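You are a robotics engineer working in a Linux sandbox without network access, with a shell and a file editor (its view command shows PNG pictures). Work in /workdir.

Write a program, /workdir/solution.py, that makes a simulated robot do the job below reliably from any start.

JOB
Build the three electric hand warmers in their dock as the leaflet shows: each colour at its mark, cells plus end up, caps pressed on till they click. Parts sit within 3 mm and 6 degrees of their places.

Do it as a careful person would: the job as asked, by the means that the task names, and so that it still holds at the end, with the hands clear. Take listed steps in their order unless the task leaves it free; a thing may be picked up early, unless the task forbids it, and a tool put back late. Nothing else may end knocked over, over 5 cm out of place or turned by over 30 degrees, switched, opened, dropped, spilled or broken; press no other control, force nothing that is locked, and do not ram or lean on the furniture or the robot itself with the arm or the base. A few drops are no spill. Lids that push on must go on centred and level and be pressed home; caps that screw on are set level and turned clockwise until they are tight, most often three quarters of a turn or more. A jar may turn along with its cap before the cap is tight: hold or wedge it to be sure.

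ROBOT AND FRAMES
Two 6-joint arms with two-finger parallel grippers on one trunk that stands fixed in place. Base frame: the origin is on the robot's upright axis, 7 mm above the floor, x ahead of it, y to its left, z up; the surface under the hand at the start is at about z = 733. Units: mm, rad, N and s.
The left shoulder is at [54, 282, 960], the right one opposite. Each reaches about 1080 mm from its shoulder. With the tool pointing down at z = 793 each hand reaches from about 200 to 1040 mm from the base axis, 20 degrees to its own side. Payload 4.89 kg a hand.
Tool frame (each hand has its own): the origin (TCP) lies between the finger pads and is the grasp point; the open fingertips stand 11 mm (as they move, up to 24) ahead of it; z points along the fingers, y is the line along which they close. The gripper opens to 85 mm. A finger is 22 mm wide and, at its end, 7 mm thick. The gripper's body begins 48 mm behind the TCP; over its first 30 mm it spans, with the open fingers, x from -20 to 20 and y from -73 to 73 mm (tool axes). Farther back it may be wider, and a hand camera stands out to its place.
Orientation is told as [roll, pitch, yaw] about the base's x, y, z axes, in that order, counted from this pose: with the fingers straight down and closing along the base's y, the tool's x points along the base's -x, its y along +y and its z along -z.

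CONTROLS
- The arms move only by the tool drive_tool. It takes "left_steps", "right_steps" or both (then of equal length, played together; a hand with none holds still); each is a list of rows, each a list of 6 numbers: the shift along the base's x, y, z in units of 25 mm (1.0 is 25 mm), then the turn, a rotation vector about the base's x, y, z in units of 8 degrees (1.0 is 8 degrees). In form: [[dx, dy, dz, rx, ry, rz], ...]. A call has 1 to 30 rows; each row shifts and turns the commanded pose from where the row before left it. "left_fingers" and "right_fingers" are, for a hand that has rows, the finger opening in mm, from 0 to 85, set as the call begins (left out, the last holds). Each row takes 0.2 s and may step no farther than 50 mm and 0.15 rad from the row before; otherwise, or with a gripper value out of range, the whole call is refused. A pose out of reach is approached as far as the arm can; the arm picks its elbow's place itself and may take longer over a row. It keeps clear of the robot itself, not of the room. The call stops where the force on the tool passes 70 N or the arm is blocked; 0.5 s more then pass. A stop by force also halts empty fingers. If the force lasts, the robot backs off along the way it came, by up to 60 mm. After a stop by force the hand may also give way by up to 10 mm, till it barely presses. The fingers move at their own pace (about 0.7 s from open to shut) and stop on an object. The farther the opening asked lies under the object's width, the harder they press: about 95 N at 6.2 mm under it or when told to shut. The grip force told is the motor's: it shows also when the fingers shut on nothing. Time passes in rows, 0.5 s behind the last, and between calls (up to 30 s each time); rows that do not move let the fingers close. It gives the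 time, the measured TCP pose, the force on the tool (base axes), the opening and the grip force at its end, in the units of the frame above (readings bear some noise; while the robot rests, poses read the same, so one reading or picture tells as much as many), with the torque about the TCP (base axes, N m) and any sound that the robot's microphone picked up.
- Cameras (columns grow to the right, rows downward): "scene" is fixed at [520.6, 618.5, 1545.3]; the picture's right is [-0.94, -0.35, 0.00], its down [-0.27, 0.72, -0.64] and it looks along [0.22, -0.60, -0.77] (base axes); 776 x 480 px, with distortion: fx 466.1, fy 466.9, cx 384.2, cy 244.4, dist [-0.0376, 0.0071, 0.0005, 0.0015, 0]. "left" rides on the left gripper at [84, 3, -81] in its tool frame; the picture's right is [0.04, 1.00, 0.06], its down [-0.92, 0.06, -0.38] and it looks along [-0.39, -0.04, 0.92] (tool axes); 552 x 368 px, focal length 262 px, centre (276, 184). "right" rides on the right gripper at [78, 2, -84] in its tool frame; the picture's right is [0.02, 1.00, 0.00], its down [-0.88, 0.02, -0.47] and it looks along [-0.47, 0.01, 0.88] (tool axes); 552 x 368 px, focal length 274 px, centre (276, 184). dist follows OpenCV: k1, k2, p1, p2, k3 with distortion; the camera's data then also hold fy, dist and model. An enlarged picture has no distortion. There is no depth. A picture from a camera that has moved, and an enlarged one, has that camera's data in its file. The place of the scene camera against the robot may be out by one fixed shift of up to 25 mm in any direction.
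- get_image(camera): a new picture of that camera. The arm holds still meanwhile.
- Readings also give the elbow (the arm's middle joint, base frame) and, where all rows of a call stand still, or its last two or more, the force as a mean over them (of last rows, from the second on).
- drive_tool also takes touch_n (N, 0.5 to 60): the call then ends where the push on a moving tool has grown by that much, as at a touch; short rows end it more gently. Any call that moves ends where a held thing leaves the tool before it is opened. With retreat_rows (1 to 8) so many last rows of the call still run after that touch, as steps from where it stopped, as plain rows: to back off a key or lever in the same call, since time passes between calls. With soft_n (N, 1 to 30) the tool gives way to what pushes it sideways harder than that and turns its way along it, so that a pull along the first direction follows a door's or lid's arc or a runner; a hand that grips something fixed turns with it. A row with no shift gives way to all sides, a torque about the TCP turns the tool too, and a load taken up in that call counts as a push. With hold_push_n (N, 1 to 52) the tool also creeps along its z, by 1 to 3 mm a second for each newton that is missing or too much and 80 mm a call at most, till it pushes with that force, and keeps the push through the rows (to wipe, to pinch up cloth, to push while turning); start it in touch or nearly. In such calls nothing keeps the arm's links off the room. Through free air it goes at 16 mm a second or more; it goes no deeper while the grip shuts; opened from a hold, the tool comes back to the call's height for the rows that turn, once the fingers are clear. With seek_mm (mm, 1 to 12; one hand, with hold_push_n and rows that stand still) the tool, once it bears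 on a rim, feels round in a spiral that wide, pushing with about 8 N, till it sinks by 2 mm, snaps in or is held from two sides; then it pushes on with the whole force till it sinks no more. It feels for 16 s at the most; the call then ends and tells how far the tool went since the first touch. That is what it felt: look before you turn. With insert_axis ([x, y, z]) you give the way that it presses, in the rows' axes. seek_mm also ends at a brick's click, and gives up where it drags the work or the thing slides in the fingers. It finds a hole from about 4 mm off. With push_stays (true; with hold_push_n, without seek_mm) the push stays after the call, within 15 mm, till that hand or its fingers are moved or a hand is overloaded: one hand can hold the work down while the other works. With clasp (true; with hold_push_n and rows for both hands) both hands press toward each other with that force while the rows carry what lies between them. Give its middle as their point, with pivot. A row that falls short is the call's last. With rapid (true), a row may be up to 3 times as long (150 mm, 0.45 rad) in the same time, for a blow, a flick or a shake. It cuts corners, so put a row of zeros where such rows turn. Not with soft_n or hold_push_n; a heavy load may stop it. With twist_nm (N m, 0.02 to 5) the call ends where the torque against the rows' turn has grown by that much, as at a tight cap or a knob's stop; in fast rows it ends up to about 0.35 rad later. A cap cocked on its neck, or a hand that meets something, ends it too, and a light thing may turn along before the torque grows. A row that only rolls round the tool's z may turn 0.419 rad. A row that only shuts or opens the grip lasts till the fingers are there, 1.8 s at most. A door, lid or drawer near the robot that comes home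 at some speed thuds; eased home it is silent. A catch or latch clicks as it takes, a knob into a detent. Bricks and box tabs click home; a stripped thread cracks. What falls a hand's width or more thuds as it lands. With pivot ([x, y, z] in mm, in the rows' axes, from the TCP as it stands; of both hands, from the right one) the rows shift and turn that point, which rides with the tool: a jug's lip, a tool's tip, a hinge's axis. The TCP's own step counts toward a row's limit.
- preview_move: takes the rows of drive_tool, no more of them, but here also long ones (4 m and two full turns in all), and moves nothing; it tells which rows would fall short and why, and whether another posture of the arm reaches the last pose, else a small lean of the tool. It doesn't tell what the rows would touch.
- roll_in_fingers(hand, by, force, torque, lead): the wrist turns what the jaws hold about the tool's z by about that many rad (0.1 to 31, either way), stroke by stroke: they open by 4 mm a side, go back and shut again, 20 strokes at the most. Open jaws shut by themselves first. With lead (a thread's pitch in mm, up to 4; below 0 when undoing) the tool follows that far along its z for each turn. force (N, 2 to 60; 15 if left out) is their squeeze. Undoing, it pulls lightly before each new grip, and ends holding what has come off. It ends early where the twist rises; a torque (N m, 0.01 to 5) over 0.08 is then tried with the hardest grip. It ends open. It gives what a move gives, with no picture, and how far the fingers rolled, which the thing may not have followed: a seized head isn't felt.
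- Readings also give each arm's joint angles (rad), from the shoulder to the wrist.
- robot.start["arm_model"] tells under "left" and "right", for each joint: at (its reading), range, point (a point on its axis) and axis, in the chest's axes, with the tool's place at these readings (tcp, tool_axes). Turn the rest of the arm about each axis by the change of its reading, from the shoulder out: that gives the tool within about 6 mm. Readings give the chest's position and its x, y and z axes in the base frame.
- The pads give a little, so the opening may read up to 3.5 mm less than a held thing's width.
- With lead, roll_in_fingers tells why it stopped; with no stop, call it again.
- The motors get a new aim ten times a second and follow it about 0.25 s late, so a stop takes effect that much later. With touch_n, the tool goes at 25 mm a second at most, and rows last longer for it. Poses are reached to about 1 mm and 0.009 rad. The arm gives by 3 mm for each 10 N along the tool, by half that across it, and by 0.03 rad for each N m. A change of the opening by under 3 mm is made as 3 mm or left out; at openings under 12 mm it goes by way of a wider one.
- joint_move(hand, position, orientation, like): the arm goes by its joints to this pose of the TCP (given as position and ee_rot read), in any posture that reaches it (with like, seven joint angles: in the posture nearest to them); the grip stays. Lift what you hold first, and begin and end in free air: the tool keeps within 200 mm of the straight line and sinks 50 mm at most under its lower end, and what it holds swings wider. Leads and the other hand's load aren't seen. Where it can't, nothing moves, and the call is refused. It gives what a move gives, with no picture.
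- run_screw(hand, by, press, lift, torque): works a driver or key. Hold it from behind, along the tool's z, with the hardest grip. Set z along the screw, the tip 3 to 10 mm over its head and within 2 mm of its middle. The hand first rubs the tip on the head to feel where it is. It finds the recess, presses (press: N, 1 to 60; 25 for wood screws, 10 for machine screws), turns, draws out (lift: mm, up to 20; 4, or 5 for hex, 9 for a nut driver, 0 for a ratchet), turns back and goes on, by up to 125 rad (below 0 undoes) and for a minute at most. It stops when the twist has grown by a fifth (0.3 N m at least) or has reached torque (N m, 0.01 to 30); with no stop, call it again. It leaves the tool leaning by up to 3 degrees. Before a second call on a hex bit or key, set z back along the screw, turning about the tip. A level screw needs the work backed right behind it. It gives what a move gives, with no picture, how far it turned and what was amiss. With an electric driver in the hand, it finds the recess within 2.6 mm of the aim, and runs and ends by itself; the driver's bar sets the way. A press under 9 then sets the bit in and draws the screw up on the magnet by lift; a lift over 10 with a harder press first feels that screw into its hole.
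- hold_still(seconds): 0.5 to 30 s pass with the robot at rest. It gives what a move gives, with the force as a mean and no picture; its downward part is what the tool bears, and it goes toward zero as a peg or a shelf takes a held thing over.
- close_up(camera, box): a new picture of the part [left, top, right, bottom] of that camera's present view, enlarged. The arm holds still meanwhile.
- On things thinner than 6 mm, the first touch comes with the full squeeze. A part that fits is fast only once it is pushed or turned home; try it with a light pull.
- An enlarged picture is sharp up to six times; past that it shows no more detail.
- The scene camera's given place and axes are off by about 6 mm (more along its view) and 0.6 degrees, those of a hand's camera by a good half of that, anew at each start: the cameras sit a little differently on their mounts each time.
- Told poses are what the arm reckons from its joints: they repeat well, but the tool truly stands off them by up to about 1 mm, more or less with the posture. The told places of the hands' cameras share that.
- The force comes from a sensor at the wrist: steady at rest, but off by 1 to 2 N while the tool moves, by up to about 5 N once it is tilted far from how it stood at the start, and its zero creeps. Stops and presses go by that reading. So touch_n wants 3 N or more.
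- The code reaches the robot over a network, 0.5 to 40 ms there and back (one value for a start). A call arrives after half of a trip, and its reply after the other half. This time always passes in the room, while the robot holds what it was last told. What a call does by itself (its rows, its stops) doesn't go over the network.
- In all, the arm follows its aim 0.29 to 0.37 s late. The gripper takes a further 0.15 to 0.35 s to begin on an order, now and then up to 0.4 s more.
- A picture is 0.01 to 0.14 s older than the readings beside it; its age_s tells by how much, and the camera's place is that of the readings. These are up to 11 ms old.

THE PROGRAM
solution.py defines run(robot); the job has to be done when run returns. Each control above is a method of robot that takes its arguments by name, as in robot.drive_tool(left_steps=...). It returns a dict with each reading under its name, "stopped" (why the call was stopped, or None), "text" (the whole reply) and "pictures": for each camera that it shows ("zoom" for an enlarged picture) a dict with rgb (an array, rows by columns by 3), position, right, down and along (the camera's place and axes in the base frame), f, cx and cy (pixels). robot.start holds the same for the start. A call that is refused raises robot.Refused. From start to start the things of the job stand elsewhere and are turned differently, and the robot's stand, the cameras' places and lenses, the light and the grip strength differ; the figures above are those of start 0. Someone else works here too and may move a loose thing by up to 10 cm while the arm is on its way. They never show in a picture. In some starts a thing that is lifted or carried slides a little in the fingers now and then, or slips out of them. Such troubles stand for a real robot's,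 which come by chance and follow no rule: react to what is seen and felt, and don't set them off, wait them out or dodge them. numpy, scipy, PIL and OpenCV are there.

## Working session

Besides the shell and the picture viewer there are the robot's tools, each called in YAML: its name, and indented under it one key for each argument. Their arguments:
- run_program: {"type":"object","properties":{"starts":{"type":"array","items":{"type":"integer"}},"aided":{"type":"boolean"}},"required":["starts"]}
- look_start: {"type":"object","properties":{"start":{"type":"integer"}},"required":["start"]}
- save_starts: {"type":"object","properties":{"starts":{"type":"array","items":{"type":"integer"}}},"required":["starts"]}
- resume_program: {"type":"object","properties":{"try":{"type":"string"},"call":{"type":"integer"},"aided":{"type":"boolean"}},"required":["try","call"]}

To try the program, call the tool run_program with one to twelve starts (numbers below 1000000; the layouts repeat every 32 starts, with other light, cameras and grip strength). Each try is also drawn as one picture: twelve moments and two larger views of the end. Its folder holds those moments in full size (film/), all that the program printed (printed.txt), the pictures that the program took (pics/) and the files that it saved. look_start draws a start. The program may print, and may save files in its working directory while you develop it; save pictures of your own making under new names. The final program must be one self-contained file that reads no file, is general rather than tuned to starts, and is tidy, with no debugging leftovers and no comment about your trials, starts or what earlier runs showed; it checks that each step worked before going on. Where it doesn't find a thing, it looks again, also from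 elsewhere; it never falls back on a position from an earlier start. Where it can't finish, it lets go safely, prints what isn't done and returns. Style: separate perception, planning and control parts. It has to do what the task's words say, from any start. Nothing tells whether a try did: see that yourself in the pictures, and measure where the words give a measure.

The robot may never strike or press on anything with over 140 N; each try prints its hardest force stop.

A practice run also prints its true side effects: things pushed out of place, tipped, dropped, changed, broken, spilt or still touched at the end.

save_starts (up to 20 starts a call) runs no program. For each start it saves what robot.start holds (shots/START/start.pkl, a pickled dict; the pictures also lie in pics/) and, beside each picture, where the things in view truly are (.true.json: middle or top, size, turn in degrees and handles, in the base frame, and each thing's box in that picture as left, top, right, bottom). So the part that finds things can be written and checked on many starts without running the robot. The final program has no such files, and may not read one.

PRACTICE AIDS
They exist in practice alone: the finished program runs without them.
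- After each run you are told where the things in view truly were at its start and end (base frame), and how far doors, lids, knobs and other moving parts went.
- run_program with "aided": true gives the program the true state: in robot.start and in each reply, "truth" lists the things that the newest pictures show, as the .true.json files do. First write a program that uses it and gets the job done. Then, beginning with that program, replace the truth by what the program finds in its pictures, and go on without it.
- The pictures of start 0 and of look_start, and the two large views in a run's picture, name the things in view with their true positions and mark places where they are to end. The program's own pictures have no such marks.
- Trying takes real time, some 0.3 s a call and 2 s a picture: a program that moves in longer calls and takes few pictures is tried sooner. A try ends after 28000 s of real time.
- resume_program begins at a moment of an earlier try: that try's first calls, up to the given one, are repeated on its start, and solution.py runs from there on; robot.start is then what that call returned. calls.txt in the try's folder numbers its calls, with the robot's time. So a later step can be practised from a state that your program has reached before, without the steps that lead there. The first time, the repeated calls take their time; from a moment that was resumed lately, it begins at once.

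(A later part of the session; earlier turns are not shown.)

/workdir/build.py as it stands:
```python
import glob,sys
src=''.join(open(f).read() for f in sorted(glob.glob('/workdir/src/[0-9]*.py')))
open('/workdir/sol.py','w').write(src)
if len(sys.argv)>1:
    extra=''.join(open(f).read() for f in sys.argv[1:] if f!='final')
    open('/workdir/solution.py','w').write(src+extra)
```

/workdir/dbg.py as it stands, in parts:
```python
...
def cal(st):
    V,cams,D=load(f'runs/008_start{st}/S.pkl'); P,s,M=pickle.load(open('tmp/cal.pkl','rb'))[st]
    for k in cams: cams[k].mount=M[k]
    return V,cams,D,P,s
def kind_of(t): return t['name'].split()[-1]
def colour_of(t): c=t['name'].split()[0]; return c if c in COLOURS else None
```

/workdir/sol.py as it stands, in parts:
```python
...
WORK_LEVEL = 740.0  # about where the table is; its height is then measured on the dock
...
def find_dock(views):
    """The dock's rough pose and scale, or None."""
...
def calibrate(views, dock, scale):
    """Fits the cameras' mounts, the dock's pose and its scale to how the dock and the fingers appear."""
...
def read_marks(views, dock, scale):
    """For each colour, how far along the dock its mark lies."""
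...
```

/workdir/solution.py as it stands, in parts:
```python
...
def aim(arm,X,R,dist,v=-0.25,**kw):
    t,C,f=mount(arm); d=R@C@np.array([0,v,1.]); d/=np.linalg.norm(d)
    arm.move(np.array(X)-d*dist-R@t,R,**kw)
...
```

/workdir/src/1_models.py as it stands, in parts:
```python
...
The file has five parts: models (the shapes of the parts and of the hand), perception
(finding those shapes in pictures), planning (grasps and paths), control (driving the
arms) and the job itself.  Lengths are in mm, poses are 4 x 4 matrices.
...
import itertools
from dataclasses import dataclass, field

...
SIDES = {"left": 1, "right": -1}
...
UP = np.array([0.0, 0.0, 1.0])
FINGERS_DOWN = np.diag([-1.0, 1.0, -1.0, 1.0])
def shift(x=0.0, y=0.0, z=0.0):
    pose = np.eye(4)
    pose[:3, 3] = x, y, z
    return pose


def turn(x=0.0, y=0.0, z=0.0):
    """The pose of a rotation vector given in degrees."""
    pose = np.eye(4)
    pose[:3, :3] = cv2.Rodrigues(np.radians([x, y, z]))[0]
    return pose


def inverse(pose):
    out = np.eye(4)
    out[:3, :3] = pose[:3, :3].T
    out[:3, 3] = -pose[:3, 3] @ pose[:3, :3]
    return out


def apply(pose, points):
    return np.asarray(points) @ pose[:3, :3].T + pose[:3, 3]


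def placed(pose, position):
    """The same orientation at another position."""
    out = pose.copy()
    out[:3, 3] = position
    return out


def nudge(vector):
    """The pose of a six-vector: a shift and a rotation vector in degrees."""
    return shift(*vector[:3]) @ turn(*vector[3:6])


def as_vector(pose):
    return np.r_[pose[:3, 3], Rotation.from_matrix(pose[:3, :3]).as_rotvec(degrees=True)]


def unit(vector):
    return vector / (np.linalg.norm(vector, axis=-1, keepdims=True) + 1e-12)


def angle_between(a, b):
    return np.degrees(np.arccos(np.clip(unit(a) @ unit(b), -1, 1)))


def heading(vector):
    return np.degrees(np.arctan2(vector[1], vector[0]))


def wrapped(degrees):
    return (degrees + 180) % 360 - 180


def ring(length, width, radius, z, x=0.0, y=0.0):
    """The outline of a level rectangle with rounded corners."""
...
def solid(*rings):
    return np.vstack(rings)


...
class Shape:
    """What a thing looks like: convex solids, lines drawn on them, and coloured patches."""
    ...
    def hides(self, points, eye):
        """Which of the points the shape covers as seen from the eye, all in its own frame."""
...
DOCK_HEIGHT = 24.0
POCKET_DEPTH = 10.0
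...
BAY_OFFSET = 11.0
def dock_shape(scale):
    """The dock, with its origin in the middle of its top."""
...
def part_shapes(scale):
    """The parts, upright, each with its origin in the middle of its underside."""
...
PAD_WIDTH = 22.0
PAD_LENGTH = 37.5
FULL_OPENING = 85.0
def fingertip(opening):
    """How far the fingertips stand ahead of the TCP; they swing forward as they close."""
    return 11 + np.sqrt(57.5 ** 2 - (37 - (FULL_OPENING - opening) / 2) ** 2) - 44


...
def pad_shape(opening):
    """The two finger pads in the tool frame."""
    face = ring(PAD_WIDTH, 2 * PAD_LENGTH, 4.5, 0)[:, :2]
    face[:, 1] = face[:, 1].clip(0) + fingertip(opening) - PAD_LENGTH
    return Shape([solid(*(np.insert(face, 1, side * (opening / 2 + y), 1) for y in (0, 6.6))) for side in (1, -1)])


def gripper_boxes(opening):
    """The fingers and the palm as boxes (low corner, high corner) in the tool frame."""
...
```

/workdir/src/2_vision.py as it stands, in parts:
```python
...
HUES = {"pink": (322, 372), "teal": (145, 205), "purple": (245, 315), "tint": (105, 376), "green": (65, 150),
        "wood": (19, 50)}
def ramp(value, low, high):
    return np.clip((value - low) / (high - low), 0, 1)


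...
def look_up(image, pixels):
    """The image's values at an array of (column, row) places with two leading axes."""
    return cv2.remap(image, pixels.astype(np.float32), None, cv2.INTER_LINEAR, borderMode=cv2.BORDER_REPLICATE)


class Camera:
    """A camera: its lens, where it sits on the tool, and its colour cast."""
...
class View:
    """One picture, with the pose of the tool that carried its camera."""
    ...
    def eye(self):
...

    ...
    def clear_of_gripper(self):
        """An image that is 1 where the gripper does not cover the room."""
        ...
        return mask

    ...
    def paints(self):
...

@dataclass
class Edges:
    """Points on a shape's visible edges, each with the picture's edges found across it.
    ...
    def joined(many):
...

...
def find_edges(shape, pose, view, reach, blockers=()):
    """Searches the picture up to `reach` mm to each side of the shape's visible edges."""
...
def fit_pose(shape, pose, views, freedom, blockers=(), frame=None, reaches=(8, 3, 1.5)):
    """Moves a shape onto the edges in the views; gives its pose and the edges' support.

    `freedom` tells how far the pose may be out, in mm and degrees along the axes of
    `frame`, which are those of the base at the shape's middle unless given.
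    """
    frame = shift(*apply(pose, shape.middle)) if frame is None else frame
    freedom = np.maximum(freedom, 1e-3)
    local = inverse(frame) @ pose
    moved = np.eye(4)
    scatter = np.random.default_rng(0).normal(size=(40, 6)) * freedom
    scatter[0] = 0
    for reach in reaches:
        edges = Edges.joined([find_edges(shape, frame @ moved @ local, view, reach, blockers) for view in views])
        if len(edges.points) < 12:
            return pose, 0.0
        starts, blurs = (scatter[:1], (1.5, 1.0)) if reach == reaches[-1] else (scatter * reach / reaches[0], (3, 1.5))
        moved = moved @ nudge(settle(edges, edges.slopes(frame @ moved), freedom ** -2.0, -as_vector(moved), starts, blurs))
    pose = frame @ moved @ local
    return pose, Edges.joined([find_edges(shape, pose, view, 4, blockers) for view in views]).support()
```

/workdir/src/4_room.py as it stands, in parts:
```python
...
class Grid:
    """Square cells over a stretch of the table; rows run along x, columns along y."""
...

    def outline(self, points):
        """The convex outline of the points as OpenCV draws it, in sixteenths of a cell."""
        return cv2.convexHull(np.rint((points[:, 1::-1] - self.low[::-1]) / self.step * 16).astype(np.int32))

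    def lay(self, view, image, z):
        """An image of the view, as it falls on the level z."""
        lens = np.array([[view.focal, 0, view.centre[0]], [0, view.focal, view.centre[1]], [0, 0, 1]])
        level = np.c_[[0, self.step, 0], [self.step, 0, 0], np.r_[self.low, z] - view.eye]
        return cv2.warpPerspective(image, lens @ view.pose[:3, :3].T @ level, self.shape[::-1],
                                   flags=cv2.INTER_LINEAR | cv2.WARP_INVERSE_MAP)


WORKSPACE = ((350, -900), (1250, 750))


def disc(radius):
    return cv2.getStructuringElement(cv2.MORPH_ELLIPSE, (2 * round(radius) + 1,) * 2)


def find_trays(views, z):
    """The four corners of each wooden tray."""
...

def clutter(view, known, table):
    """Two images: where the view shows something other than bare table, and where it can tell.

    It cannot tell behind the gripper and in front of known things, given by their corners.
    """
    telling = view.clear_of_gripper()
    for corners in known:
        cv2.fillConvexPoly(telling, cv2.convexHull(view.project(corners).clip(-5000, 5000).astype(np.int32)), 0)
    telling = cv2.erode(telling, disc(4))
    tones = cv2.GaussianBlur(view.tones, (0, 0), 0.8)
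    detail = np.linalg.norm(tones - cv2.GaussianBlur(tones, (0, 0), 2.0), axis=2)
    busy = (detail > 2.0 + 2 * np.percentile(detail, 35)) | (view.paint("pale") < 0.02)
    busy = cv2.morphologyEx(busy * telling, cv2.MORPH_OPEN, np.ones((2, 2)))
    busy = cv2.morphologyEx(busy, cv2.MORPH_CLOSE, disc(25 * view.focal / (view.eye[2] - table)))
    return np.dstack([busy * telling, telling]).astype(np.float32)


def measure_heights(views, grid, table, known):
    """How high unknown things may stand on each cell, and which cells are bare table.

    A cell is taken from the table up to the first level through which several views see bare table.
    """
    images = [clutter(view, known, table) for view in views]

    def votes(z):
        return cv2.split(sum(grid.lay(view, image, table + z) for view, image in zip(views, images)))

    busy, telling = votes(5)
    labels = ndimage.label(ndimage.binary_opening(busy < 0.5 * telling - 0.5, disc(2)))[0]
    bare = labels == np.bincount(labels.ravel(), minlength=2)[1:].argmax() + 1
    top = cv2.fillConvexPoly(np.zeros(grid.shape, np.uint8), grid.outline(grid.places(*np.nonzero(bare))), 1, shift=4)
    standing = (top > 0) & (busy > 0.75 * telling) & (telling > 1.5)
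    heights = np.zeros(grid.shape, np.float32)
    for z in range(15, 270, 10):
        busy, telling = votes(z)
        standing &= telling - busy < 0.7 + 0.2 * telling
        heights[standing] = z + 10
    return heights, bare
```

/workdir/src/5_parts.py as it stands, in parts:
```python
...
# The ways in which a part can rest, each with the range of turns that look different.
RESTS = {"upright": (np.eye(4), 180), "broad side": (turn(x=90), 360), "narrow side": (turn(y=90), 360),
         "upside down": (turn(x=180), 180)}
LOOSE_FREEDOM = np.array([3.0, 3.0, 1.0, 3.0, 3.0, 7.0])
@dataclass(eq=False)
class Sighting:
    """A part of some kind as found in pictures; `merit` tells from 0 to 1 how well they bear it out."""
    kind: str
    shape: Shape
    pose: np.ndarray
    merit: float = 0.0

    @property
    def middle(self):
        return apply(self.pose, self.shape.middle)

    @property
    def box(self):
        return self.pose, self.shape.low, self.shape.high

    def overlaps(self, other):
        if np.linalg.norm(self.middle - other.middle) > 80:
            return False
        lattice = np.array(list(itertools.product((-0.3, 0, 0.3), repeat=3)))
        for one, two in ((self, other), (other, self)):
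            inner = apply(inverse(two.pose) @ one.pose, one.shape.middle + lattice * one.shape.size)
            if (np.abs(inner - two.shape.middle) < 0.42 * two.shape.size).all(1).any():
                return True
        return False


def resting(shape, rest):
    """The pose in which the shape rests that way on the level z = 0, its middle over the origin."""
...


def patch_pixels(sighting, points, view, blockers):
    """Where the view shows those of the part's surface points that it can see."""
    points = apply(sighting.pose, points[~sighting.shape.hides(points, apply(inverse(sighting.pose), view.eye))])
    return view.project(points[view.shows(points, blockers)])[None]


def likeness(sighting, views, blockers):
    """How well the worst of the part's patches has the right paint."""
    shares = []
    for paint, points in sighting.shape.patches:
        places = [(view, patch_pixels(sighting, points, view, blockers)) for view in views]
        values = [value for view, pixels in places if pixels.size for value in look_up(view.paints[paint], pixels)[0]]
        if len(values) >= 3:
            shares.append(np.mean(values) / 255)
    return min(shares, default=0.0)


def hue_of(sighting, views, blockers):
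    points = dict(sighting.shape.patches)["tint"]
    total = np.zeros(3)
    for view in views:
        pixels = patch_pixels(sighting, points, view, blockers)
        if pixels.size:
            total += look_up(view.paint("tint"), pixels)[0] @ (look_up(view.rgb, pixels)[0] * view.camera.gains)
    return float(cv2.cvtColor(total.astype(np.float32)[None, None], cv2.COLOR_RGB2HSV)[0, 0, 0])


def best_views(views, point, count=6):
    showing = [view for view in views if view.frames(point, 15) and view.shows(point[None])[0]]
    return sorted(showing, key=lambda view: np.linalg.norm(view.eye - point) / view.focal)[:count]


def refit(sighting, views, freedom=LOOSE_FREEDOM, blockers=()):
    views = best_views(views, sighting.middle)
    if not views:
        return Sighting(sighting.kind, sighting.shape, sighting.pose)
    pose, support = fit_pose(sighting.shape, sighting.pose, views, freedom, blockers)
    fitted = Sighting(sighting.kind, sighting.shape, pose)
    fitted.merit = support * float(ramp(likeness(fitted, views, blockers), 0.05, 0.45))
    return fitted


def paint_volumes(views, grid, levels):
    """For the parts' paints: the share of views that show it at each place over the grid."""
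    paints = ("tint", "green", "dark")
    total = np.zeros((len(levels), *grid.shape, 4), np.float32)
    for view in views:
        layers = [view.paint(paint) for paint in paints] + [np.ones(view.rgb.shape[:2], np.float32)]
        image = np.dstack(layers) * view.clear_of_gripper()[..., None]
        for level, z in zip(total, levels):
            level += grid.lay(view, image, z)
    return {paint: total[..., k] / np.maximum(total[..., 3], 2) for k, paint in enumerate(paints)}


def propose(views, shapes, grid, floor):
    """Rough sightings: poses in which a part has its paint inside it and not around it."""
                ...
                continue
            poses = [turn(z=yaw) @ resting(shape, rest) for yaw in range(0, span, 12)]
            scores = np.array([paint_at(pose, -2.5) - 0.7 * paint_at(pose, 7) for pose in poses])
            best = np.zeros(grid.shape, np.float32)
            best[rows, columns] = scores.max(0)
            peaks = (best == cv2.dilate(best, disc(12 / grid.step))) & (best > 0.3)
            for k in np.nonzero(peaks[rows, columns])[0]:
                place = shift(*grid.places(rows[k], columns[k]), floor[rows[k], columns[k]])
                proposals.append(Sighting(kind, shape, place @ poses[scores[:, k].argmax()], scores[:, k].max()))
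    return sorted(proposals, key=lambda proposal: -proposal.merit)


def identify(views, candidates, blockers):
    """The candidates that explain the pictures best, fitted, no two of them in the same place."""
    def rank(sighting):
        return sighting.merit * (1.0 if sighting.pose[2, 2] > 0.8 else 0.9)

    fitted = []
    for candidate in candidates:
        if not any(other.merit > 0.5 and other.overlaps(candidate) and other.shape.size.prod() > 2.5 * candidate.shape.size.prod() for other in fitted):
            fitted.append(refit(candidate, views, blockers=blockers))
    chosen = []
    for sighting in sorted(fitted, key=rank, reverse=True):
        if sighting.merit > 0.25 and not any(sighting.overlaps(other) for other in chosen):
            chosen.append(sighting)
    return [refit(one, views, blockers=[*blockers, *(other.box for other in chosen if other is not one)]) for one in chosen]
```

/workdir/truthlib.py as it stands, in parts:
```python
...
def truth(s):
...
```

View /workdir/tmp/v.png

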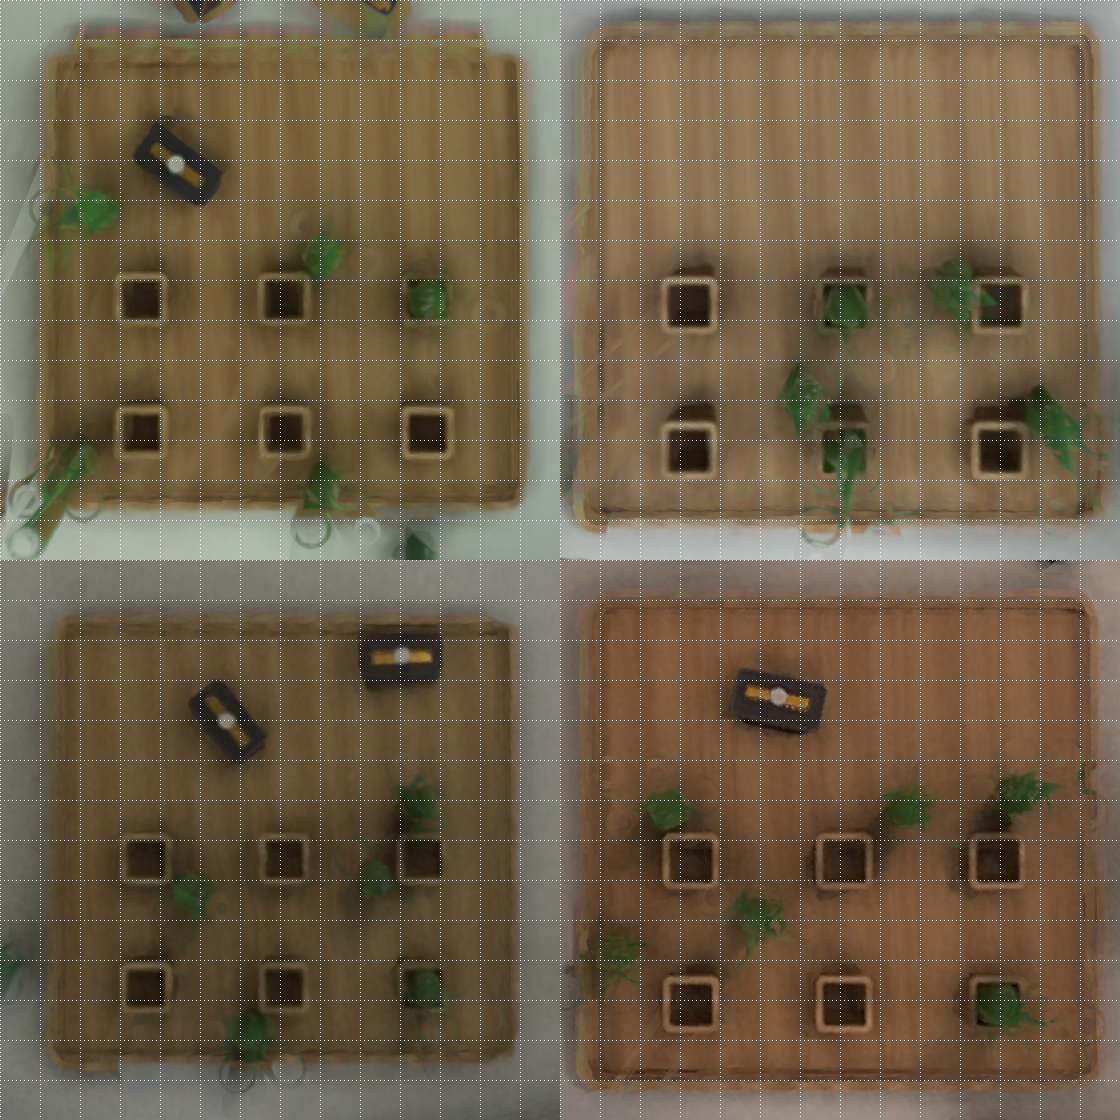

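```bash
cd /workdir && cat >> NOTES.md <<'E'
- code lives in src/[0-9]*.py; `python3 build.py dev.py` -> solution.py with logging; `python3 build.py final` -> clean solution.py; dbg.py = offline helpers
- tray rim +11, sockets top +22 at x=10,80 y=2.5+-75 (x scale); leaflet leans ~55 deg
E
python3 - <<'E'
p='src/4_room.py'; s=open(p).read()
a=s.index('def clutter(')
s=s[:a]+'''def find_sockets(views, tray, table, scale):
    """The top outlines of the six sockets for cells, if this tray has them."""
    places = [(x * scale, y * scale) for x in (10, 80) for y in (-72.5, 2.5, 77.5)]
    outer, inner = ([ring(size * scale, size * scale, 2.5, SOCKET_HEIGHT, *place) for place in places]
                    for size in (27.5, 21.5))
    shape = Shape([solid(top, top * [1, 1, 0.3]) for top in outer], outer + inner)
    middle = np.r_[tray.mean(0), table]
    views = best_views(views, middle)
    fits = [fit_pose(shape, shift(*middle) @ turn(z=heading(tray[1] - tray[0]) + quarter), views, [3, 3, 0.5, 0, 0, 1])
            for quarter in (0, 90, 180, 270)]
    pose, support = max(fits, key=lambda fit: fit[1])
    return [apply(pose, top) for top in outer] if support > 0.4 else []


'''+s[a:]
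a=s.index('def measure_heights(')
s=s[:a]+'''def find_obstacles(views, grid, table, known):
    """Top outlines of the things that are not among the known ones, and which cells are bare table.

    A cell counts as taken from the table up to the first level through which several views see bare table.
    """
    images = [clutter(view, known, table) for view in views]

    def votes(z):
        return cv2.split(sum(grid.lay(view, image, table + z) for view, image in zip(views, images)))

    busy, telling = votes(5)
    labels = ndimage.label(ndimage.binary_opening(busy < 0.5 * telling - 0.5, disc(2)))[0]
    bare = labels == np.bincount(labels.ravel(), minlength=2)[1:].argmax() + 1
    top = grid.filled(np.zeros(grid.shape, np.uint8), grid.places(*np.nonzero(bare)), 1)
    standing = (cv2.erode(top, disc(3)) > 0) & (busy > 0.7 * telling) & (telling > 1.5)
    heights = np.zeros(grid.shape, np.float32)
    for z in range(15, 260, 10):
        busy, telling = votes(z)
        standing &= telling - busy < 0.7 + 0.25 * telling
        heights[standing] = z + 10

    obstacles = []
    labels, count = ndimage.label(ndimage.binary_dilation(heights > 0, disc(2)))
    for label in range(1, count + 1):
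        cells = np.nonzero((labels == label) & (heights > 0))
        places, height = grid.places(*cells), np.percentile(heights[cells], 90)
        if len(places) * grid.step ** 2 > 15000 and places[:, 0].mean() > grid.places(*np.nonzero(bare))[:, 0].mean():
            obstacles += leaning_board(places, table)
        elif len(places) * grid.step ** 2 > 200:
            obstacles.append(np.c_[places, np.full(len(places), table + height)])
    return obstacles, bare


def leaning_board(places, table):
    """Steps that cover the leaflet, which rises from the front edge of the places that it hides."""
    hull = places[ConvexHull(places).vertices]
    legs = np.roll(hull, -1, 0) - hull
    front = unit(legs[legs[:, 1].argmin()])
    depth = places @ [-front[1], front[0]]
    steps = [(places[depth - depth.min() >= back], table + 60 + 2 * back) for back in range(0, 110, 10)]
    return [np.c_[step, np.full(len(step), z)] for step, z in steps if len(step)]
'''
a=s.index('    def outline(self'); b=s.index('    def lay(')
s=s[:a]+'''    def filled(self, image, points, value):
        """The image, with the value drawn over the convex outline of the points."""
        sixteenths = np.rint((points[:, 1::-1] - self.low[::-1]) / self.step * 16).astype(np.int32)
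        return cv2.fillConvexPoly(image, cv2.convexHull(sixteenths), float(value), shift=4)

'''+s[b:]
s=s.replace('WORKSPACE = ((350, -900), (1250, 750))\n','WORKSPACE = ((350, -900), (1250, 750))\nTRAY_FLOOR = 6.0\nTRAY_RIM = 11.5\nSOCKET_HEIGHT = 22.0\n')
open(p,'w').write(s)

p='src/5_parts.py'; s=open(p).read()
a=s.index('def best_views'); b=s.index('def refit(')
bv=s[a:b]; s=s[:a]+s[b:]
s=s.replace('Sighting','Part').replace('sighting','part')
s=s.replace('''    """A part of some kind as found in pictures; `merit` tells from 0 to 1 how well they bear it out."""''','''    """A part in some pose; `merit` tells from 0 to 1 how well pictures bear that out."""''')
s=s.replace('''    merit: float = 0.0

''','''    colour: str = ""
    merit: float = 0.0

    def __str__(self):
        return f"{self.colour} {self.kind}".strip()

    @property
    def solids(self):
        return [apply(self.pose, points) for points in self.shape.solids]

    @property
    def upright(self):
        return self.pose[2, 2] > 0.8

''',1)
a=s.index('def likeness'); b=s.index('def hue_of')
s=s[:a]+'''def likeness(part, views, blockers):
    """From 0 to 1: whether each of the part's patches that can be seen has the right paint."""
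    shares = []
    for paint, points in part.shape.patches:
        places = [(view, patch_pixels(part, points, view, blockers)) for view in views]
        values = [value for view, pixels in places if pixels.size for value in look_up(view.paints[paint], pixels)[0]]
        if len(values) >= 3:
            shares.append(np.mean(values) / 255)
    return float(ramp(min(shares), 0.04, 0.25) * ramp(np.mean(shares), 0.2, 0.45)) if shares else 0.0


'''+s[b:]
a=s.index('def refit('); b=s.index('def paint_volumes')
s=s[:a]+'''def refit(part, views, freedom=LOOSE_FREEDOM, blockers=(), **options):
    """The part moved to where the views show it, with its merit there."""
    pose, support = fit_pose(part.shape, part.pose, views, freedom, blockers, **options)
    part = replace(part, pose=pose)
    return replace(part, merit=support * likeness(part, views, blockers))


'''+s[b:]
s=s.replace('''        layers = [view.paint(paint) for paint in paints] + [np.ones(view.rgb.shape[:2], np.float32)]
        image = np.dstack(layers) * view.clear_of_gripper()[..., None]
''','''        holes = disc(5 * view.focal / (view.eye[2] - levels[0]))
        layers = [cv2.morphologyEx(view.paint(paint), cv2.MORPH_CLOSE, holes) for paint in paints]
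        image = np.dstack([*layers, np.ones_like(layers[0])]) * view.clear_of_gripper()[..., None]
''')
s=s.replace('''place @ poses[scores[:, k].argmax()], scores[:, k].max()))
    return sorted(proposals, key=lambda proposal: -proposal.merit)''','''place @ poses[scores[:, k].argmax()]))
    return proposals''').replace('"""Rough parts: poses in which','"""Candidates: poses in which')
a=s.index('def identify(')
s=s[:a]+'''def try_candidates(candidates, views, count, blockers):
    """The candidates that have some merit once each is fitted in its best few views."""
    fitted = []
    for candidate in candidates:
        swallowed = any(other.merit > 0.55 and other.shape.size.prod() > 2.5 * candidate.shape.size.prod()
                        and other.overlaps(candidate) for other in fitted)
        if not swallowed:
            around = [other.box for other in blockers if not other.overlaps(candidate)]
            fitted.append(refit(candidate, best_views(views, candidate.middle, count), blockers=around))
    return [part for part in fitted if part.merit > 0.3]


def winners(parts, least):
    """The best of the parts, no two in the same place; in doubt a part counts as upright."""
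    def rank(part):
        return part.merit * (1.0 if part.upright else 0.88)

    chosen = []
    for part in sorted(parts, key=rank, reverse=True):
        if rank(part) > least and not any(part.overlaps(other) for other in chosen):
            chosen.append(part)
    return chosen


def name_colours(parts, colours, views, blockers):
    """Gives each of some parts of one kind another of the colours, by its hue."""
    hues = [hue_of(part, best_views(views, part.middle, 4), [other.box for other in blockers if other is not part])
            for part in parts]
    misfit = wrapped(np.array(hues)[:, None] - [np.mean(HUES[colour]) for colour in colours]) ** 2
    for row, column in zip(*linear_sum_assignment(misfit)):
        parts[row].colour = colours[column]
'''
open(p,'w').write(s)
p='src/2_vision.py'; s=open(p).read()
s=s.replace('@dataclass\nclass Edges',bv.replace('count=6):\n','count=6):\n    """The views that show the point in the finest detail."""\n')+'@dataclass\nclass Edges')
s=s.replace('''        edges = Edges.joined([find_edges(shape, frame @ moved @ local, view, reach, blockers) for view in views])
        if len(edges.points) < 12:
            return pose, 0.0
''','''        found = [find_edges(shape, frame @ moved @ local, view, reach, blockers) for view in views]
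        if sum(len(edges.points) for edges in found) < 12:
            return pose, 0.0
        edges = Edges.joined(found)
''')
open(p,'w').write(s)
p='src/1_models.py'; s=open(p).read()
s=s.replace('dataclass, field','dataclass, replace')
open(p,'w').write(s)
E
cat > src/6_bench.py <<'E'


# ======================================================================================
# Perception: all that is known about the workplace
# ======================================================================================

# The leaflet's steps in their order: how high above the pocket's floor each kind sits, and where along it.
STEPS = {"core": (0.0, (0,)), "shell": (14.2, (0,)), "cell": (14.2, (-BAY_OFFSET, BAY_OFFSET)),
         "bridge": (70.8, (0,)), "cap": (58.2, (0,))}
# How far above its seat each kind meets what it goes into or over.
ENTRY = {"core": 10.0, "shell": 49.5, "cell": 49.5, "bridge": 8.6, "cap": 27.1}
TINTED = ("core", "shell", "cap")


@dataclass(eq=False)
class Seat:
    """The place of one part in the warmer of some colour, in the dock's frame."""
    kind: str
    warmer: str
    local: np.ndarray
    filled: bool = False

    def __str__(self):
        return f"{self.kind} of the {self.warmer} warmer"

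    def takes(self, part):
        return part.kind == self.kind and part.colour in ("", self.warmer)


class Bench:
    """The table with the dock, the trays, the parts and whatever else stands on it."""

    def __init__(self, views, dock, scale):
        self.dock, self.scale = dock, scale
        self.dock_shape = dock_shape(scale)
        self.shapes = part_shapes(scale)
        self.table = dock[2, 3] - DOCK_HEIGHT * scale
        self.seats = [Seat(kind, colour, shift(mark + x * scale, 0, (z - POCKET_DEPTH) * scale))
                      for kind, (z, places) in STEPS.items()
                      for colour, mark in read_marks(views, dock, scale).items() for x in places]
        self.grid = Grid(*WORKSPACE, 4)
        self.bare = np.zeros(self.grid.shape, bool)
        self.trays, self.sockets, self.obstacles, self.loose = [], [], [], []

    def open_seats(self, kind):
        return [seat for seat in self.seats if seat.kind == kind and not seat.filled]

    def part_at(self, seat):
        return Part(seat.kind, self.shapes[seat.kind], self.dock @ seat.local, seat.warmer * (seat.kind in TINTED))

    def seated(self):
        return [self.part_at(seat) for seat in self.seats if seat.filled]

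    def blockers(self, but=None):
        """Boxes round everything that may hide a part."""
        dock = self.dock, self.dock_shape.low, self.dock_shape.high
        return [dock] + [part.box for part in self.loose + self.seated() if part is not but]

    def supports(self):
        """Top outlines of what parts may rest on, other than the table."""
        return ([np.c_[tray, np.full(4, self.table + TRAY_FLOOR)] for tray in self.trays]
                + [apply(self.dock, self.dock_shape.corners)])

    def rims(self):
        rims = []
        for tray in self.trays:
            inner = tray + 10 * unit(tray.mean(0) - tray)
            rims += [np.c_[[tray[k - 1], tray[k], inner[k - 1], inner[k]], np.full(4, self.table + TRAY_RIM)]
                     for k in range(4)]
        return rims

    def outlines(self, but=None):
        """Point sets that cover everything on the table, each up to its highest point."""
        parts = [points for part in self.loose + self.seated() if part is not but for points in part.solids]
        return self.supports() + self.rims() + self.sockets + self.obstacles + parts

    def relief(self, grid, outlines):
        heights = np.full(grid.shape, self.table, np.float32)
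        for points in sorted(outlines, key=lambda points: points[:, 2].max()):
            grid.filled(heights, points, points[:, 2].max())
        return heights

    def follow_dock(self, views, freedom):
        """Refits the dock to the views; tells whether they show it near where it was."""
        blockers = [part.box for part in self.loose + self.seated()]
        pose, support = fit_pose(self.dock_shape, self.dock, views, freedom, blockers)
        if support > 0.55:
            self.dock = pose
        return support > 0.55

    def find_candidates(self, views):
        """Takes in the trays from an overview, and gives whatever in it may be a loose part."""
        self.trays = find_trays(views, self.table + TRAY_RIM)
        self.sockets = [top for tray in self.trays for top in find_sockets(views, tray, self.table, self.scale)]
        shapes = {kind: shape for kind, shape in self.shapes.items() if self.open_seats(kind)}
        seated = self.seated()
        proposals = [part for part in propose(views, shapes, self.grid, self.relief(self.grid, self.supports()))
                     if not any(part.overlaps(other) for other in seated)]
        return try_candidates(proposals, views, 6, seated)

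    def shortlist(self, candidates, least, spare=0):
        """The best candidates of each kind, as many as are still needed and some to spare."""
        best = winners(candidates, least)
        return [part for kind in STEPS
                for part in [part for part in best if part.kind == kind][:len(self.open_seats(kind)) + spare]]

    def take_stock(self, candidates, overview, close_views):
        """Decides which candidates are the loose parts; all else on the table is an obstacle."""
        views = overview + close_views
        likely = self.shortlist(candidates, 0.4) + self.seated()
        self.loose = self.shortlist(try_candidates(candidates, views, 3, likely), 0.48)
        for kind in TINTED:
            parts = [part for part in self.loose if part.kind == kind]
            if parts:
                name_colours(parts, [seat.warmer for seat in self.open_seats(kind)], views, self.loose)
        known = ([np.vstack([top, top - [0, 0, TRAY_FLOOR], top + [0, 0, TRAY_RIM - TRAY_FLOOR]]) for top in self.supports()]
                 + self.sockets + [np.vstack(part.solids) for part in self.loose + self.seated()])
        self.obstacles, self.bare = find_obstacles(overview, self.grid, self.table, known)
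E
cat > src/7_plan.py <<'E'


# ======================================================================================
# Planning: what the arms reach and what they must keep clear of
# ======================================================================================

SHOULDER = np.array([60.0, 420.0, 960.0])  # where the left arm's first two axes meet
UPPER_ARM, FOREARM, WRIST_OFFSET, WRIST_LINK, HAND_LENGTH = 425.0, 392.0, 134.0, 100.0, 242.0
ARM_RADIUS = 60.0
MOST_STRETCH = 806.0
MOST_ROLL = 155.0
MOST_LEAN = 52.0


def parking_pose(side):
    return shift(400, 470 * SIDES[side], 1080) @ FINGERS_DOWN


class Posture:
    """How an arm stands for each of an array of tool poses."""

    def __init__(self, side, tools):
        self.side, self.tools = side, tools
        shoulder = SHOULDER * [1, SIDES[side], 1]
        axis = tools[:, :3, 2]
        wrist = tools[:, :3, 3] - HAND_LENGTH * axis
        x, y, _ = (wrist - shoulder).T
        bearing = np.arctan2(y, x) + SIDES[side] * np.arcsin((WRIST_OFFSET / np.hypot(x, y)).clip(0, 1))
        self.ahead = np.c_[np.cos(bearing), np.sin(bearing), 0 * bearing]
        link = unit(np.cross(axis, np.cross(UP, self.ahead)))
        knee = wrist - WRIST_LINK * link
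        out, up = ((knee - shoulder) * self.ahead).sum(1), knee[:, 2] - shoulder[2]
        self.bearing = np.degrees(bearing)
        self.stretch = np.hypot(out, up)
        self.roll = np.degrees(np.arctan2((np.cross(axis, link) * tools[:, :3, 0]).sum(1), -(link * tools[:, :3, 0]).sum(1)))
        self.lean = np.degrees(np.arccos(-axis[:, 2].clip(-1, 1)))

        cosine = (UPPER_ARM ** 2 + self.stretch ** 2 - FOREARM ** 2) / (2 * UPPER_ARM * self.stretch)
        rise = (np.arctan2(up, out) + np.arccos(cosine.clip(-1, 1)))[:, None]
        elbow = shoulder + UPPER_ARM * (np.cos(rise) * self.ahead + np.sin(rise) * UP)
        cuff = shoulder + out[:, None] * self.ahead + up[:, None] * UP
        forearm = [cuff + share * (elbow - cuff) for share in np.linspace(0, 1, 7)]
        self.spine = np.stack([wrist + 45 * axis, wrist, (wrist + knee) / 2, knee, (knee + cuff) / 2, *forearm], 1)

    def strain(self):
        """A cost for each pose: infinite where the arm cannot go, or would come near the other one."""
        other = parking_pose(self.side)[:2, 3] * [1, -1]
        apart = np.minimum(np.linalg.norm(self.tools[:, :2, 3] - other, axis=1),
                           np.linalg.norm(self.spine[:, 1, :2] - other, axis=1))
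        possible = (self.stretch < MOST_STRETCH) & (np.abs(self.roll) < MOST_ROLL) & (self.lean < MOST_LEAN) & (apart > 280)
        cost = (self.lean / 25) ** 2 + 0.4 * (self.roll / MOST_ROLL) ** 2 + ramp(self.stretch, 780, MOST_STRETCH)
        return np.where(possible, cost, np.inf)


def within_reach(side, tools):
    """The poses, each drawn toward the shoulder as far as it takes to reach it."""
    tools = np.array(tools)
    for _ in range(6):
        posture = Posture(side, tools)
        tools[:, :3, 3] -= posture.ahead * (posture.stretch - MOST_STRETCH).clip(0)[:, None]
    return tools


def box_surface(low, high, gap):
    axes = [np.linspace(a, b, int(np.ceil((b - a) / gap)) + 1) for a, b in zip(low, high)]
    points = np.stack(np.meshgrid(*axes), -1).reshape(-1, 3)
    return points[((points == low) | (points == high))[:, :2].any(1) | (points[:, 2] == high[2])]


@functools.lru_cache
def hand_points(opening):
    """Points all over the hand and its camera in the tool frame, with some room to spare behind the fingers."""
    fittings = [((30, -24, -125), (104, 24, -74)), ((-62, -24, -125), (-30, 24, -78))]
    clouds = []
    for low, high in gripper_boxes(opening) + fittings:
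        spare = 0 if high[2] > -40 else 5
        clouds.append(box_surface(np.subtract(low, spare), np.add(high, spare), 14 if spare else 5.5))
    return np.vstack(clouds)


def carried(tools, points):
    """Points of the tool frame, for each of an array of tool poses."""
    tools = tools.astype(np.float32)
    return points.astype(np.float32) @ tools[:, :3, :3].transpose(0, 2, 1) + tools[:, None, :3, 3]


class Terrain:
    """The bench as a relief: what is above it can also be reached straight from above."""

    # Room kept beside and under the hand, and what it costs to have less.
    MARGINS = ((10, 2.5, 0.5), (4, 2.5, 1.5), (2, 2.0, 4.0), (0, 1.5, np.inf))

    def __init__(self, bench, but=None):
        self.grid = Grid(*WORKSPACE, 2)
        self.widened = {0: bench.relief(self.grid, bench.outlines(but))}

    def intrusion(self, points, margin):
        """How deep each set of points dips into the relief when that is widened by the margin."""
        if margin not in self.widened:
            rounds = int(np.ceil(margin / 10))
            self.widened[margin] = cv2.dilate(self.widened[0], disc(margin / rounds / self.grid.step), iterations=rounds)
        return (self.widened[margin][self.grid.cells(points)] - points[..., 2]).max(-1)

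    def crowding(self, tools, opening):
        """A cost for each tool pose: the closer the hand comes to things, the higher."""
        points = carried(tools, hand_points(round(opening)))
        cost, close = np.zeros(len(tools)), np.arange(len(tools))
        for beside, under, price in self.MARGINS:
            close = close[self.intrusion(points[close], beside) > -under]
            cost[close] = price
        return cost

    def costs(self, tools, opening, rise=80):
        """For each arm, what it costs to come down to each of the tool poses."""
        costs = {}
        for side in SIDES:
            posture = Posture(side, tools)
            cost = np.maximum(posture.strain(), Posture(side, shift(z=rise) @ tools).strain())
            costs[side] = np.where(self.intrusion(posture.spine, ARM_RADIUS) > -ARM_RADIUS, np.inf, cost)
        wanted = np.isfinite(np.minimum(*costs.values())) & (np.abs(tools[:, 2, 1]) < 0.5)
        crowding = np.full(len(tools), np.inf)
        crowding[wanted] = self.crowding(tools[wanted], opening)
        return {side: cost + crowding for side, cost in costs.items()}

    def path(self, side, start, goal, opening, load=np.zeros((0, 3))):
        """Tool poses that lead up from the start, over everything on the way, and down to the goal."""
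        ends = np.array([np.r_[pose[:3, 3], swing_and_yaw(side, pose)] for pose in (start, goal)])
        change = ends[1] - ends[0]
        count = int(max(np.linalg.norm(change[:3]) / 40, np.linalg.norm(change[3:]) / 7)) + 2
        tools = [shift(*row[:3]) @ turn(*row[3:5]) @ turn(z=row[5]) @ FINGERS_DOWN for row in np.linspace(*ends, count)]
        points = np.vstack([hand_points(round(opening)), load])
        for _ in range(3):
            tools = within_reach(side, tools)
            lift = np.maximum(self.intrusion(carried(tools, points), 20) + 15,
                              self.intrusion(Posture(side, tools).spine, ARM_RADIUS + 10) + ARM_RADIUS)
            needed = np.maximum(ndimage.maximum_filter1d(tools[:, 2, 3] + lift, 3), tools[:, 2, 3])
            tools[:, 2, 3] = np.minimum(np.maximum.accumulate(needed), np.maximum.accumulate(needed[::-1])[::-1])
        above = [shift(z=np.clip(near[2, 3] - pose[2, 3], 0, 60)) @ pose for pose, near in ((start, tools[0]), (goal, tools[-1]))]
        return [above[0], *tools, above[1], goal]


def swing_and_yaw(side, tool):
    """A tool orientation as a swing about x and y after a yaw, counted the way that the wrist can turn."""
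    swing = unit(np.cross(-UP, tool[:3, 2])) * angle_between(-UP, tool[:3, 2])
    bearing = Posture(side, tool[None]).bearing[0]
    return swing[0], swing[1], bearing + wrapped(heading(-(turn(*-swing) @ tool)[:3, 0]) - bearing)


# ======================================================================================
# Planning: grasps, moves and places to look from
# ======================================================================================

FINGER_GAP = 8.0  # by so much the open fingers are wider than the part
# The flat of each kind that the pads may take: half its length along x and y, and its lower and upper end.
FLATS = {"core": (19, 8.5, 16, 63.7), "shell": (18, 7.5, 0, 44), "cap": (18, 7.5, 0, 32), "cell": (0, 0, 1.4, 62.3),
         "bridge": (19, 8.5, 0, 9.9)}
# A cell is let go this far above its seat at most, so that the fingers can hold it lower down.
SLACK = {"cell": 8.0}


class Grasps:
    """The ways to take one kind of part, as tool poses in its frame.

    The array `tools` is indexed by grip and by the turns about the part's axis that leave it
    the same; `widths` and `costs` are indexed by grip.
    """

    def __init__(self, kind, shape, scale):
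        half_x, half_y, low, high = np.multiply(FLATS[kind], scale)
        self.spins = np.array([turn(z=angle) for angle in range(0, 360, 15 if kind == "cell" else 180)])
        size = np.ptp(max(shape.solids, key=lambda points: np.ptp(points[:, 2])), axis=0)
        faces = [(0, size[1], half_x)] + [(90, size[0], half_y)] * (kind != "cell")
        tools, self.widths, self.costs = [], [], []
        for quarter, width, half in faces:
            flat = np.array([(x, 0, z) for x in np.linspace(-half, half, 9) for z in np.arange(low + 0.25, high, 0.5)])
            pinches = [(x, high - down, lead) for x in ((0, -9, 9) if half > 12 else (0,))
                       for down, lead in ((3, 1), (4, 3), (6, 5), (9, 0), (9, 7), (13, 2), (13, 11)) if high - down > low + 2]
            for (x, z, lead), tilt in itertools.product(pinches, (0, 8, 16, 24, 32, 40, 45, 50, 135)):
                for sign in (1, -1) if tilt else (1,):
                    tool = shift(x, 0, z) @ turn(y=sign * tilt) @ FINGERS_DOWN @ shift(z=lead - fingertip(width))
                    cost = self.looseness(flat, tool, width) + 0.5 * (x != 0) + 0.3 * (quarter != 0)
                    tool = turn(z=quarter) @ tool
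                    if np.isfinite(cost) and self.fits(shape, tool, width):
                        tools.append(self.spins @ tool)
                        self.widths.append(width)
                        self.costs.append(cost)
        self.tools, self.widths, self.costs = np.array(tools), np.array(self.widths), np.array(self.costs)

    @staticmethod
    def looseness(flat, tool, width):
        """A cost that grows as less of the flat lies under the pad."""
        x, _, z = apply(inverse(tool), flat).T
        touched = flat[(np.abs(x) < PAD_WIDTH / 2) & (z < fingertip(width)) & (z > fingertip(width) - PAD_LENGTH)]
        if not len(touched):
            return np.inf
        depth = 0.5 * len(touched) / min(9, 9 * PAD_WIDTH / (np.ptp(flat[:, 0]) + 1e-6))
        return 15 / depth if depth > 3 else np.inf

    @staticmethod
    def fits(shape, tool, width):
        """Whether the part keeps clear of the palm."""
        x, _, z = apply(inverse(tool), box_surface(shape.low, shape.high, 8)).T
        return not ((np.abs(x) < 24) & (z < fingertip(width) - 48)).any()

    def costs_at(self, terrain, pose):
        """For each arm, the cost of each grip and turn on a part in this pose."""
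        costs = {side: np.zeros(self.tools.shape[:2]) for side in SIDES}
        for width in np.unique(self.widths):
            chosen = self.widths == width
            for side, cost in terrain.costs((pose @ self.tools[chosen]).reshape(-1, 4, 4), width + FINGER_GAP).items():
                costs[side][chosen] = cost.reshape(-1, len(self.spins))
        return costs

    def best(self, taking, leaving):
        """The cheapest way to serve both ends: its cost, arm, grasp and width."""
        totals = {side: taking[side] + (leaving[side].min(1) + self.costs)[:, None] for side in SIDES}
        side = min(SIDES, key=lambda side: totals[side].min())
        grip, spin = np.unravel_index(totals[side].argmin(), totals[side].shape)
        return totals[side].min(), side, self.tools[grip, spin], self.widths[grip]


@dataclass
class Move:
    """Taking a part and bringing it to a seat, or else to a pose on the table where it can be taken better."""
    cost: float
    side: str
    grasp: np.ndarray
    width: float
    part: Part
    seat: Seat = None
    spot: np.ndarray = None


class Planner:
    DETOUR = 3.0  # the cost of setting a part down on the way

    def __init__(self, bench):
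        self.bench = bench
        self.grasps = {kind: Grasps(kind, shape, bench.scale) for kind, shape in bench.shapes.items()}

    def release_pose(self, seat):
        return shift(z=SLACK.get(seat.kind, 0.0)) @ self.bench.part_at(seat).pose

    def next_move(self, kind):
        """The best move toward filling the open seats of this kind, or None."""
        grasps, seats = self.grasps[kind], self.bench.open_seats(kind)
        parts = [part for part in self.bench.loose if part.kind == kind]
        if not parts:
            return None
        terrain = Terrain(self.bench)
        taking = [grasps.costs_at(Terrain(self.bench, but=part), part.pose) for part in parts]
        leaving = [grasps.costs_at(terrain, self.release_pose(seat)) for seat in seats]
        moves = [[Move(*grasps.best(take, leave), part, seat) for seat, leave in zip(seats, leaving)]
                 for part, take in zip(parts, taking)]
        table = [[min(move.cost, 50) + 1000 * (not move.seat.takes(move.part)) for move in row] for row in moves]
        for row, column in sorted(zip(*linear_sum_assignment(table)), key=lambda pair: table[pair[0]][pair[1]]):
            move = moves[row][column]
            if move.cost > 2.5 * self.DETOUR:
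                move = min([move, *self.detours(move.part, taking[row], leaving[column])], key=lambda move: move.cost)
            if np.isfinite(move.cost):
                return move
        return None

    def detours(self, part, taking, leaving):
        """Moves that set the part down on the table, upright if it can be, costed all the way to its seat."""
        grasps, terrain = self.grasps[part.kind], Terrain(self.bench, but=part)
        rests = ("broad side", "narrow side") if part.pose[2, 2] < -0.5 else ("upright",)
        for place, rest in itertools.product(self.free_places(part), rests):
            for yaw in (0,) if (part.kind, rest) == ("cell", "upright") else range(0, RESTS[rest][1], 45):
                spot = shift(*place, self.bench.table) @ turn(z=yaw) @ resting(part.shape, rest)
                there = grasps.costs_at(terrain, spot)
                move = Move(*grasps.best(taking, there), part, spot=spot)
                onward = grasps.best(there, leaving)[0]
                move.cost += self.DETOUR + (onward if part.upright else min(onward, 20))
                yield move

    def free_places(self, part, count=3):
        """Roomy places on the bare table, near the part and the dock."""
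        grid = self.bench.grid
        free = self.bench.bare & (self.bench.relief(grid, self.bench.outlines(but=part)) < self.bench.table + 1)
        room = ndimage.distance_transform_edt(free) * grid.step
        places, room = grid.places(*np.nonzero(room > 50)), room[room > 50]
        wanted = (self.bench.dock[:2, 3] + part.middle[:2]) / 2 * [0, 0.6] + [640, 0]
        worth = np.minimum(room, 100) - 0.25 * np.linalg.norm(places - wanted, axis=1)
        for _ in range(count):
            if len(places):
                best = places[worth.argmax()]
                yield best
                apart = np.linalg.norm(places - best, axis=1) > 110
                places, worth = places[apart], worth[apart]

    def setting_down(self, side, part, hold, goal, width):
        """The turn of the goal about the part's axis that suits this hold best, or None."""
        spins = self.grasps[part.kind].spins
        costs = Terrain(self.bench).costs(goal @ spins @ inverse(hold), width + FINGER_GAP)[side]
        return spins[costs.argmin()] if np.isfinite(costs.min()) else None

    def pressing(self, point, opening, yaws):
        """The arm and tool pose that put the fingertips' lower edge on the point, or None."""
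        tools = np.array([shift(*point) @ turn(z=yaw) @ turn(y=tilt) @ FINGERS_DOWN for yaw in yaws for tilt in range(-36, 37, 6)])
        corners = carried(tools, pad_shape(opening).corners)
        lowest = corners[..., 2] < corners[..., 2].min(1, keepdims=True) + 0.01
        tools[:, :3, 3] += point - (corners * lowest[..., None]).sum(1) / lowest.sum(1, keepdims=True)
        costs = Terrain(self.bench).costs(shift(z=4) @ tools, opening, rise=30)
        side = min(SIDES, key=lambda side: costs[side].min())
        return (side, tools[costs[side].argmin()]) if np.isfinite(costs[side].min()) else None


LOOKING_HEIGHT = WORK_LEVEL + 280


def survey_poses(side, trays):
    """Where one arm looks from to cover its half of the workplace, which the trays mark out."""
    middles = sorted((tray.mean(0) for tray in trays), key=lambda middle: middle[1])
    frame = shift(*np.mean([middles[0], middles[-1]], 0), LOOKING_HEIGHT) @ turn(z=heading(middles[-1] - middles[0]) - 90)
    stations = [(-230, 420, 0), (-230, 250, 0), (-230, 80, 0), (-90, 80, 0), (-90, 250, 0), (-90, 420, 0),
                (50, 420, 0), (50, 250, 0), (50, 80, 0), (50, 150, -130), (50, 290, -130), (20, 400, -110)]
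    return within_reach(side, [frame @ shift(x, y * SIDES[side]) @ turn(z=yaw * SIDES[side]) @ FINGERS_DOWN
                               for x, y, yaw in stations])


def inspection_poses(place):
    """The arm that is nearer to a place, and three poses from which it sees the place from different sides."""
    side = "left" if place[1] > 0 else "right"
    frame = shift(*place[:2], LOOKING_HEIGHT) @ turn(z=heading(place - SHOULDER * [1, SIDES[side], 1]))
    return side, within_reach(side, [frame @ shift(x, y) @ turn(-y / 10, tilt) @ FINGERS_DOWN
                                     for x, y, tilt in ((-60, 110, -12), (70, 0, -6), (-60, -110, -12))])
E
cat > src/8_control.py <<'E'


# ======================================================================================
# Control
# ======================================================================================

class Setback(Exception):
    """A step did not work out; the workplace has to be looked over before going on."""


class Arm:
    """One arm with its gripper and camera."""

    SQUEEZE = 4.0  # the fingers are told to close this far under a part's width

    def __init__(self, robot, side):
        self.robot, self.side = robot, side
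        self.snaps = 0
        self.read(robot.start)
        self.aim = self.pose
        self.camera = Camera(robot.start["pictures"][side], self.pose)

    def read(self, reply):
        self.pose = shift(*reply[f"{self.side}_position"])
        self.pose[:3, :3] = Rotation.from_euler("xyz", reply[f"{self.side}_ee_rot"]).as_matrix() @ FINGERS_DOWN[:3, :3]
        self.force = np.array(reply[f"{self.side}_contact_force"], float)
        self.opening = reply[f"{self.side}_opening"]
        self.holding = reply[f"{self.side}_finger_force"] > 6
        self.snaps += any(line.startswith("heard") and ("snap" in line or "click" in line) for line in reply["text"].splitlines())

    def follow(self, poses, pace=48.0, fingers=None, **options):
        """Drives through the poses, `pace` mm a row at most; tells whether it got to the end."""
        rows, aims = [], [self.aim]
        for pose in poses:
            start = aims[-1]
            step = np.r_[pose[:3, 3] - start[:3, 3], as_vector(pose @ inverse(start))[3:]]
            count = int(np.ceil(max(np.linalg.norm(step[:3]) / pace, np.linalg.norm(step[3:]) / 8.4) - 1e-6))
            for share in np.arange(1, count + 1) / max(count, 1):
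                rows.append((step / count / [25, 25, 25, 8, 8, 8]).tolist())
                aims.append(placed(turn(*share * step[3:]) @ start, start[:3, 3] + share * step[:3]))
        rows.append([0.0] * 6)
        if fingers is not None:
            options[f"{self.side}_fingers"] = float(np.clip(fingers, 0, FULL_OPENING))
        for first in range(0, len(rows), 30):
            reply = self.robot.drive_tool(**{f"{self.side}_steps": rows[first:first + 30]}, **options)
            self.read(reply)
            if reply["stopped"]:
                self.aim = self.pose
                return False
        # The arm keeps its own aim; it can differ from the reading only by the arm's small steps.
        limit = np.repeat([0.6, 0.3], 3)
        self.aim = self.pose @ nudge(as_vector(inverse(self.pose) @ aims[-1]).clip(-limit, limit))
        return True

    def rise(self, height, pace=20.0):
        return self.follow([shift(z=height) @ self.aim], pace)

    def feel_to(self, pose, force):
        """Goes slowly to the pose, but stops at a touch; tells whether it got there."""
        return self.follow([pose], pace=5.0, touch_n=force)

    def set_fingers(self, opening):
        self.follow([], fingers=opening)

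    def look(self):
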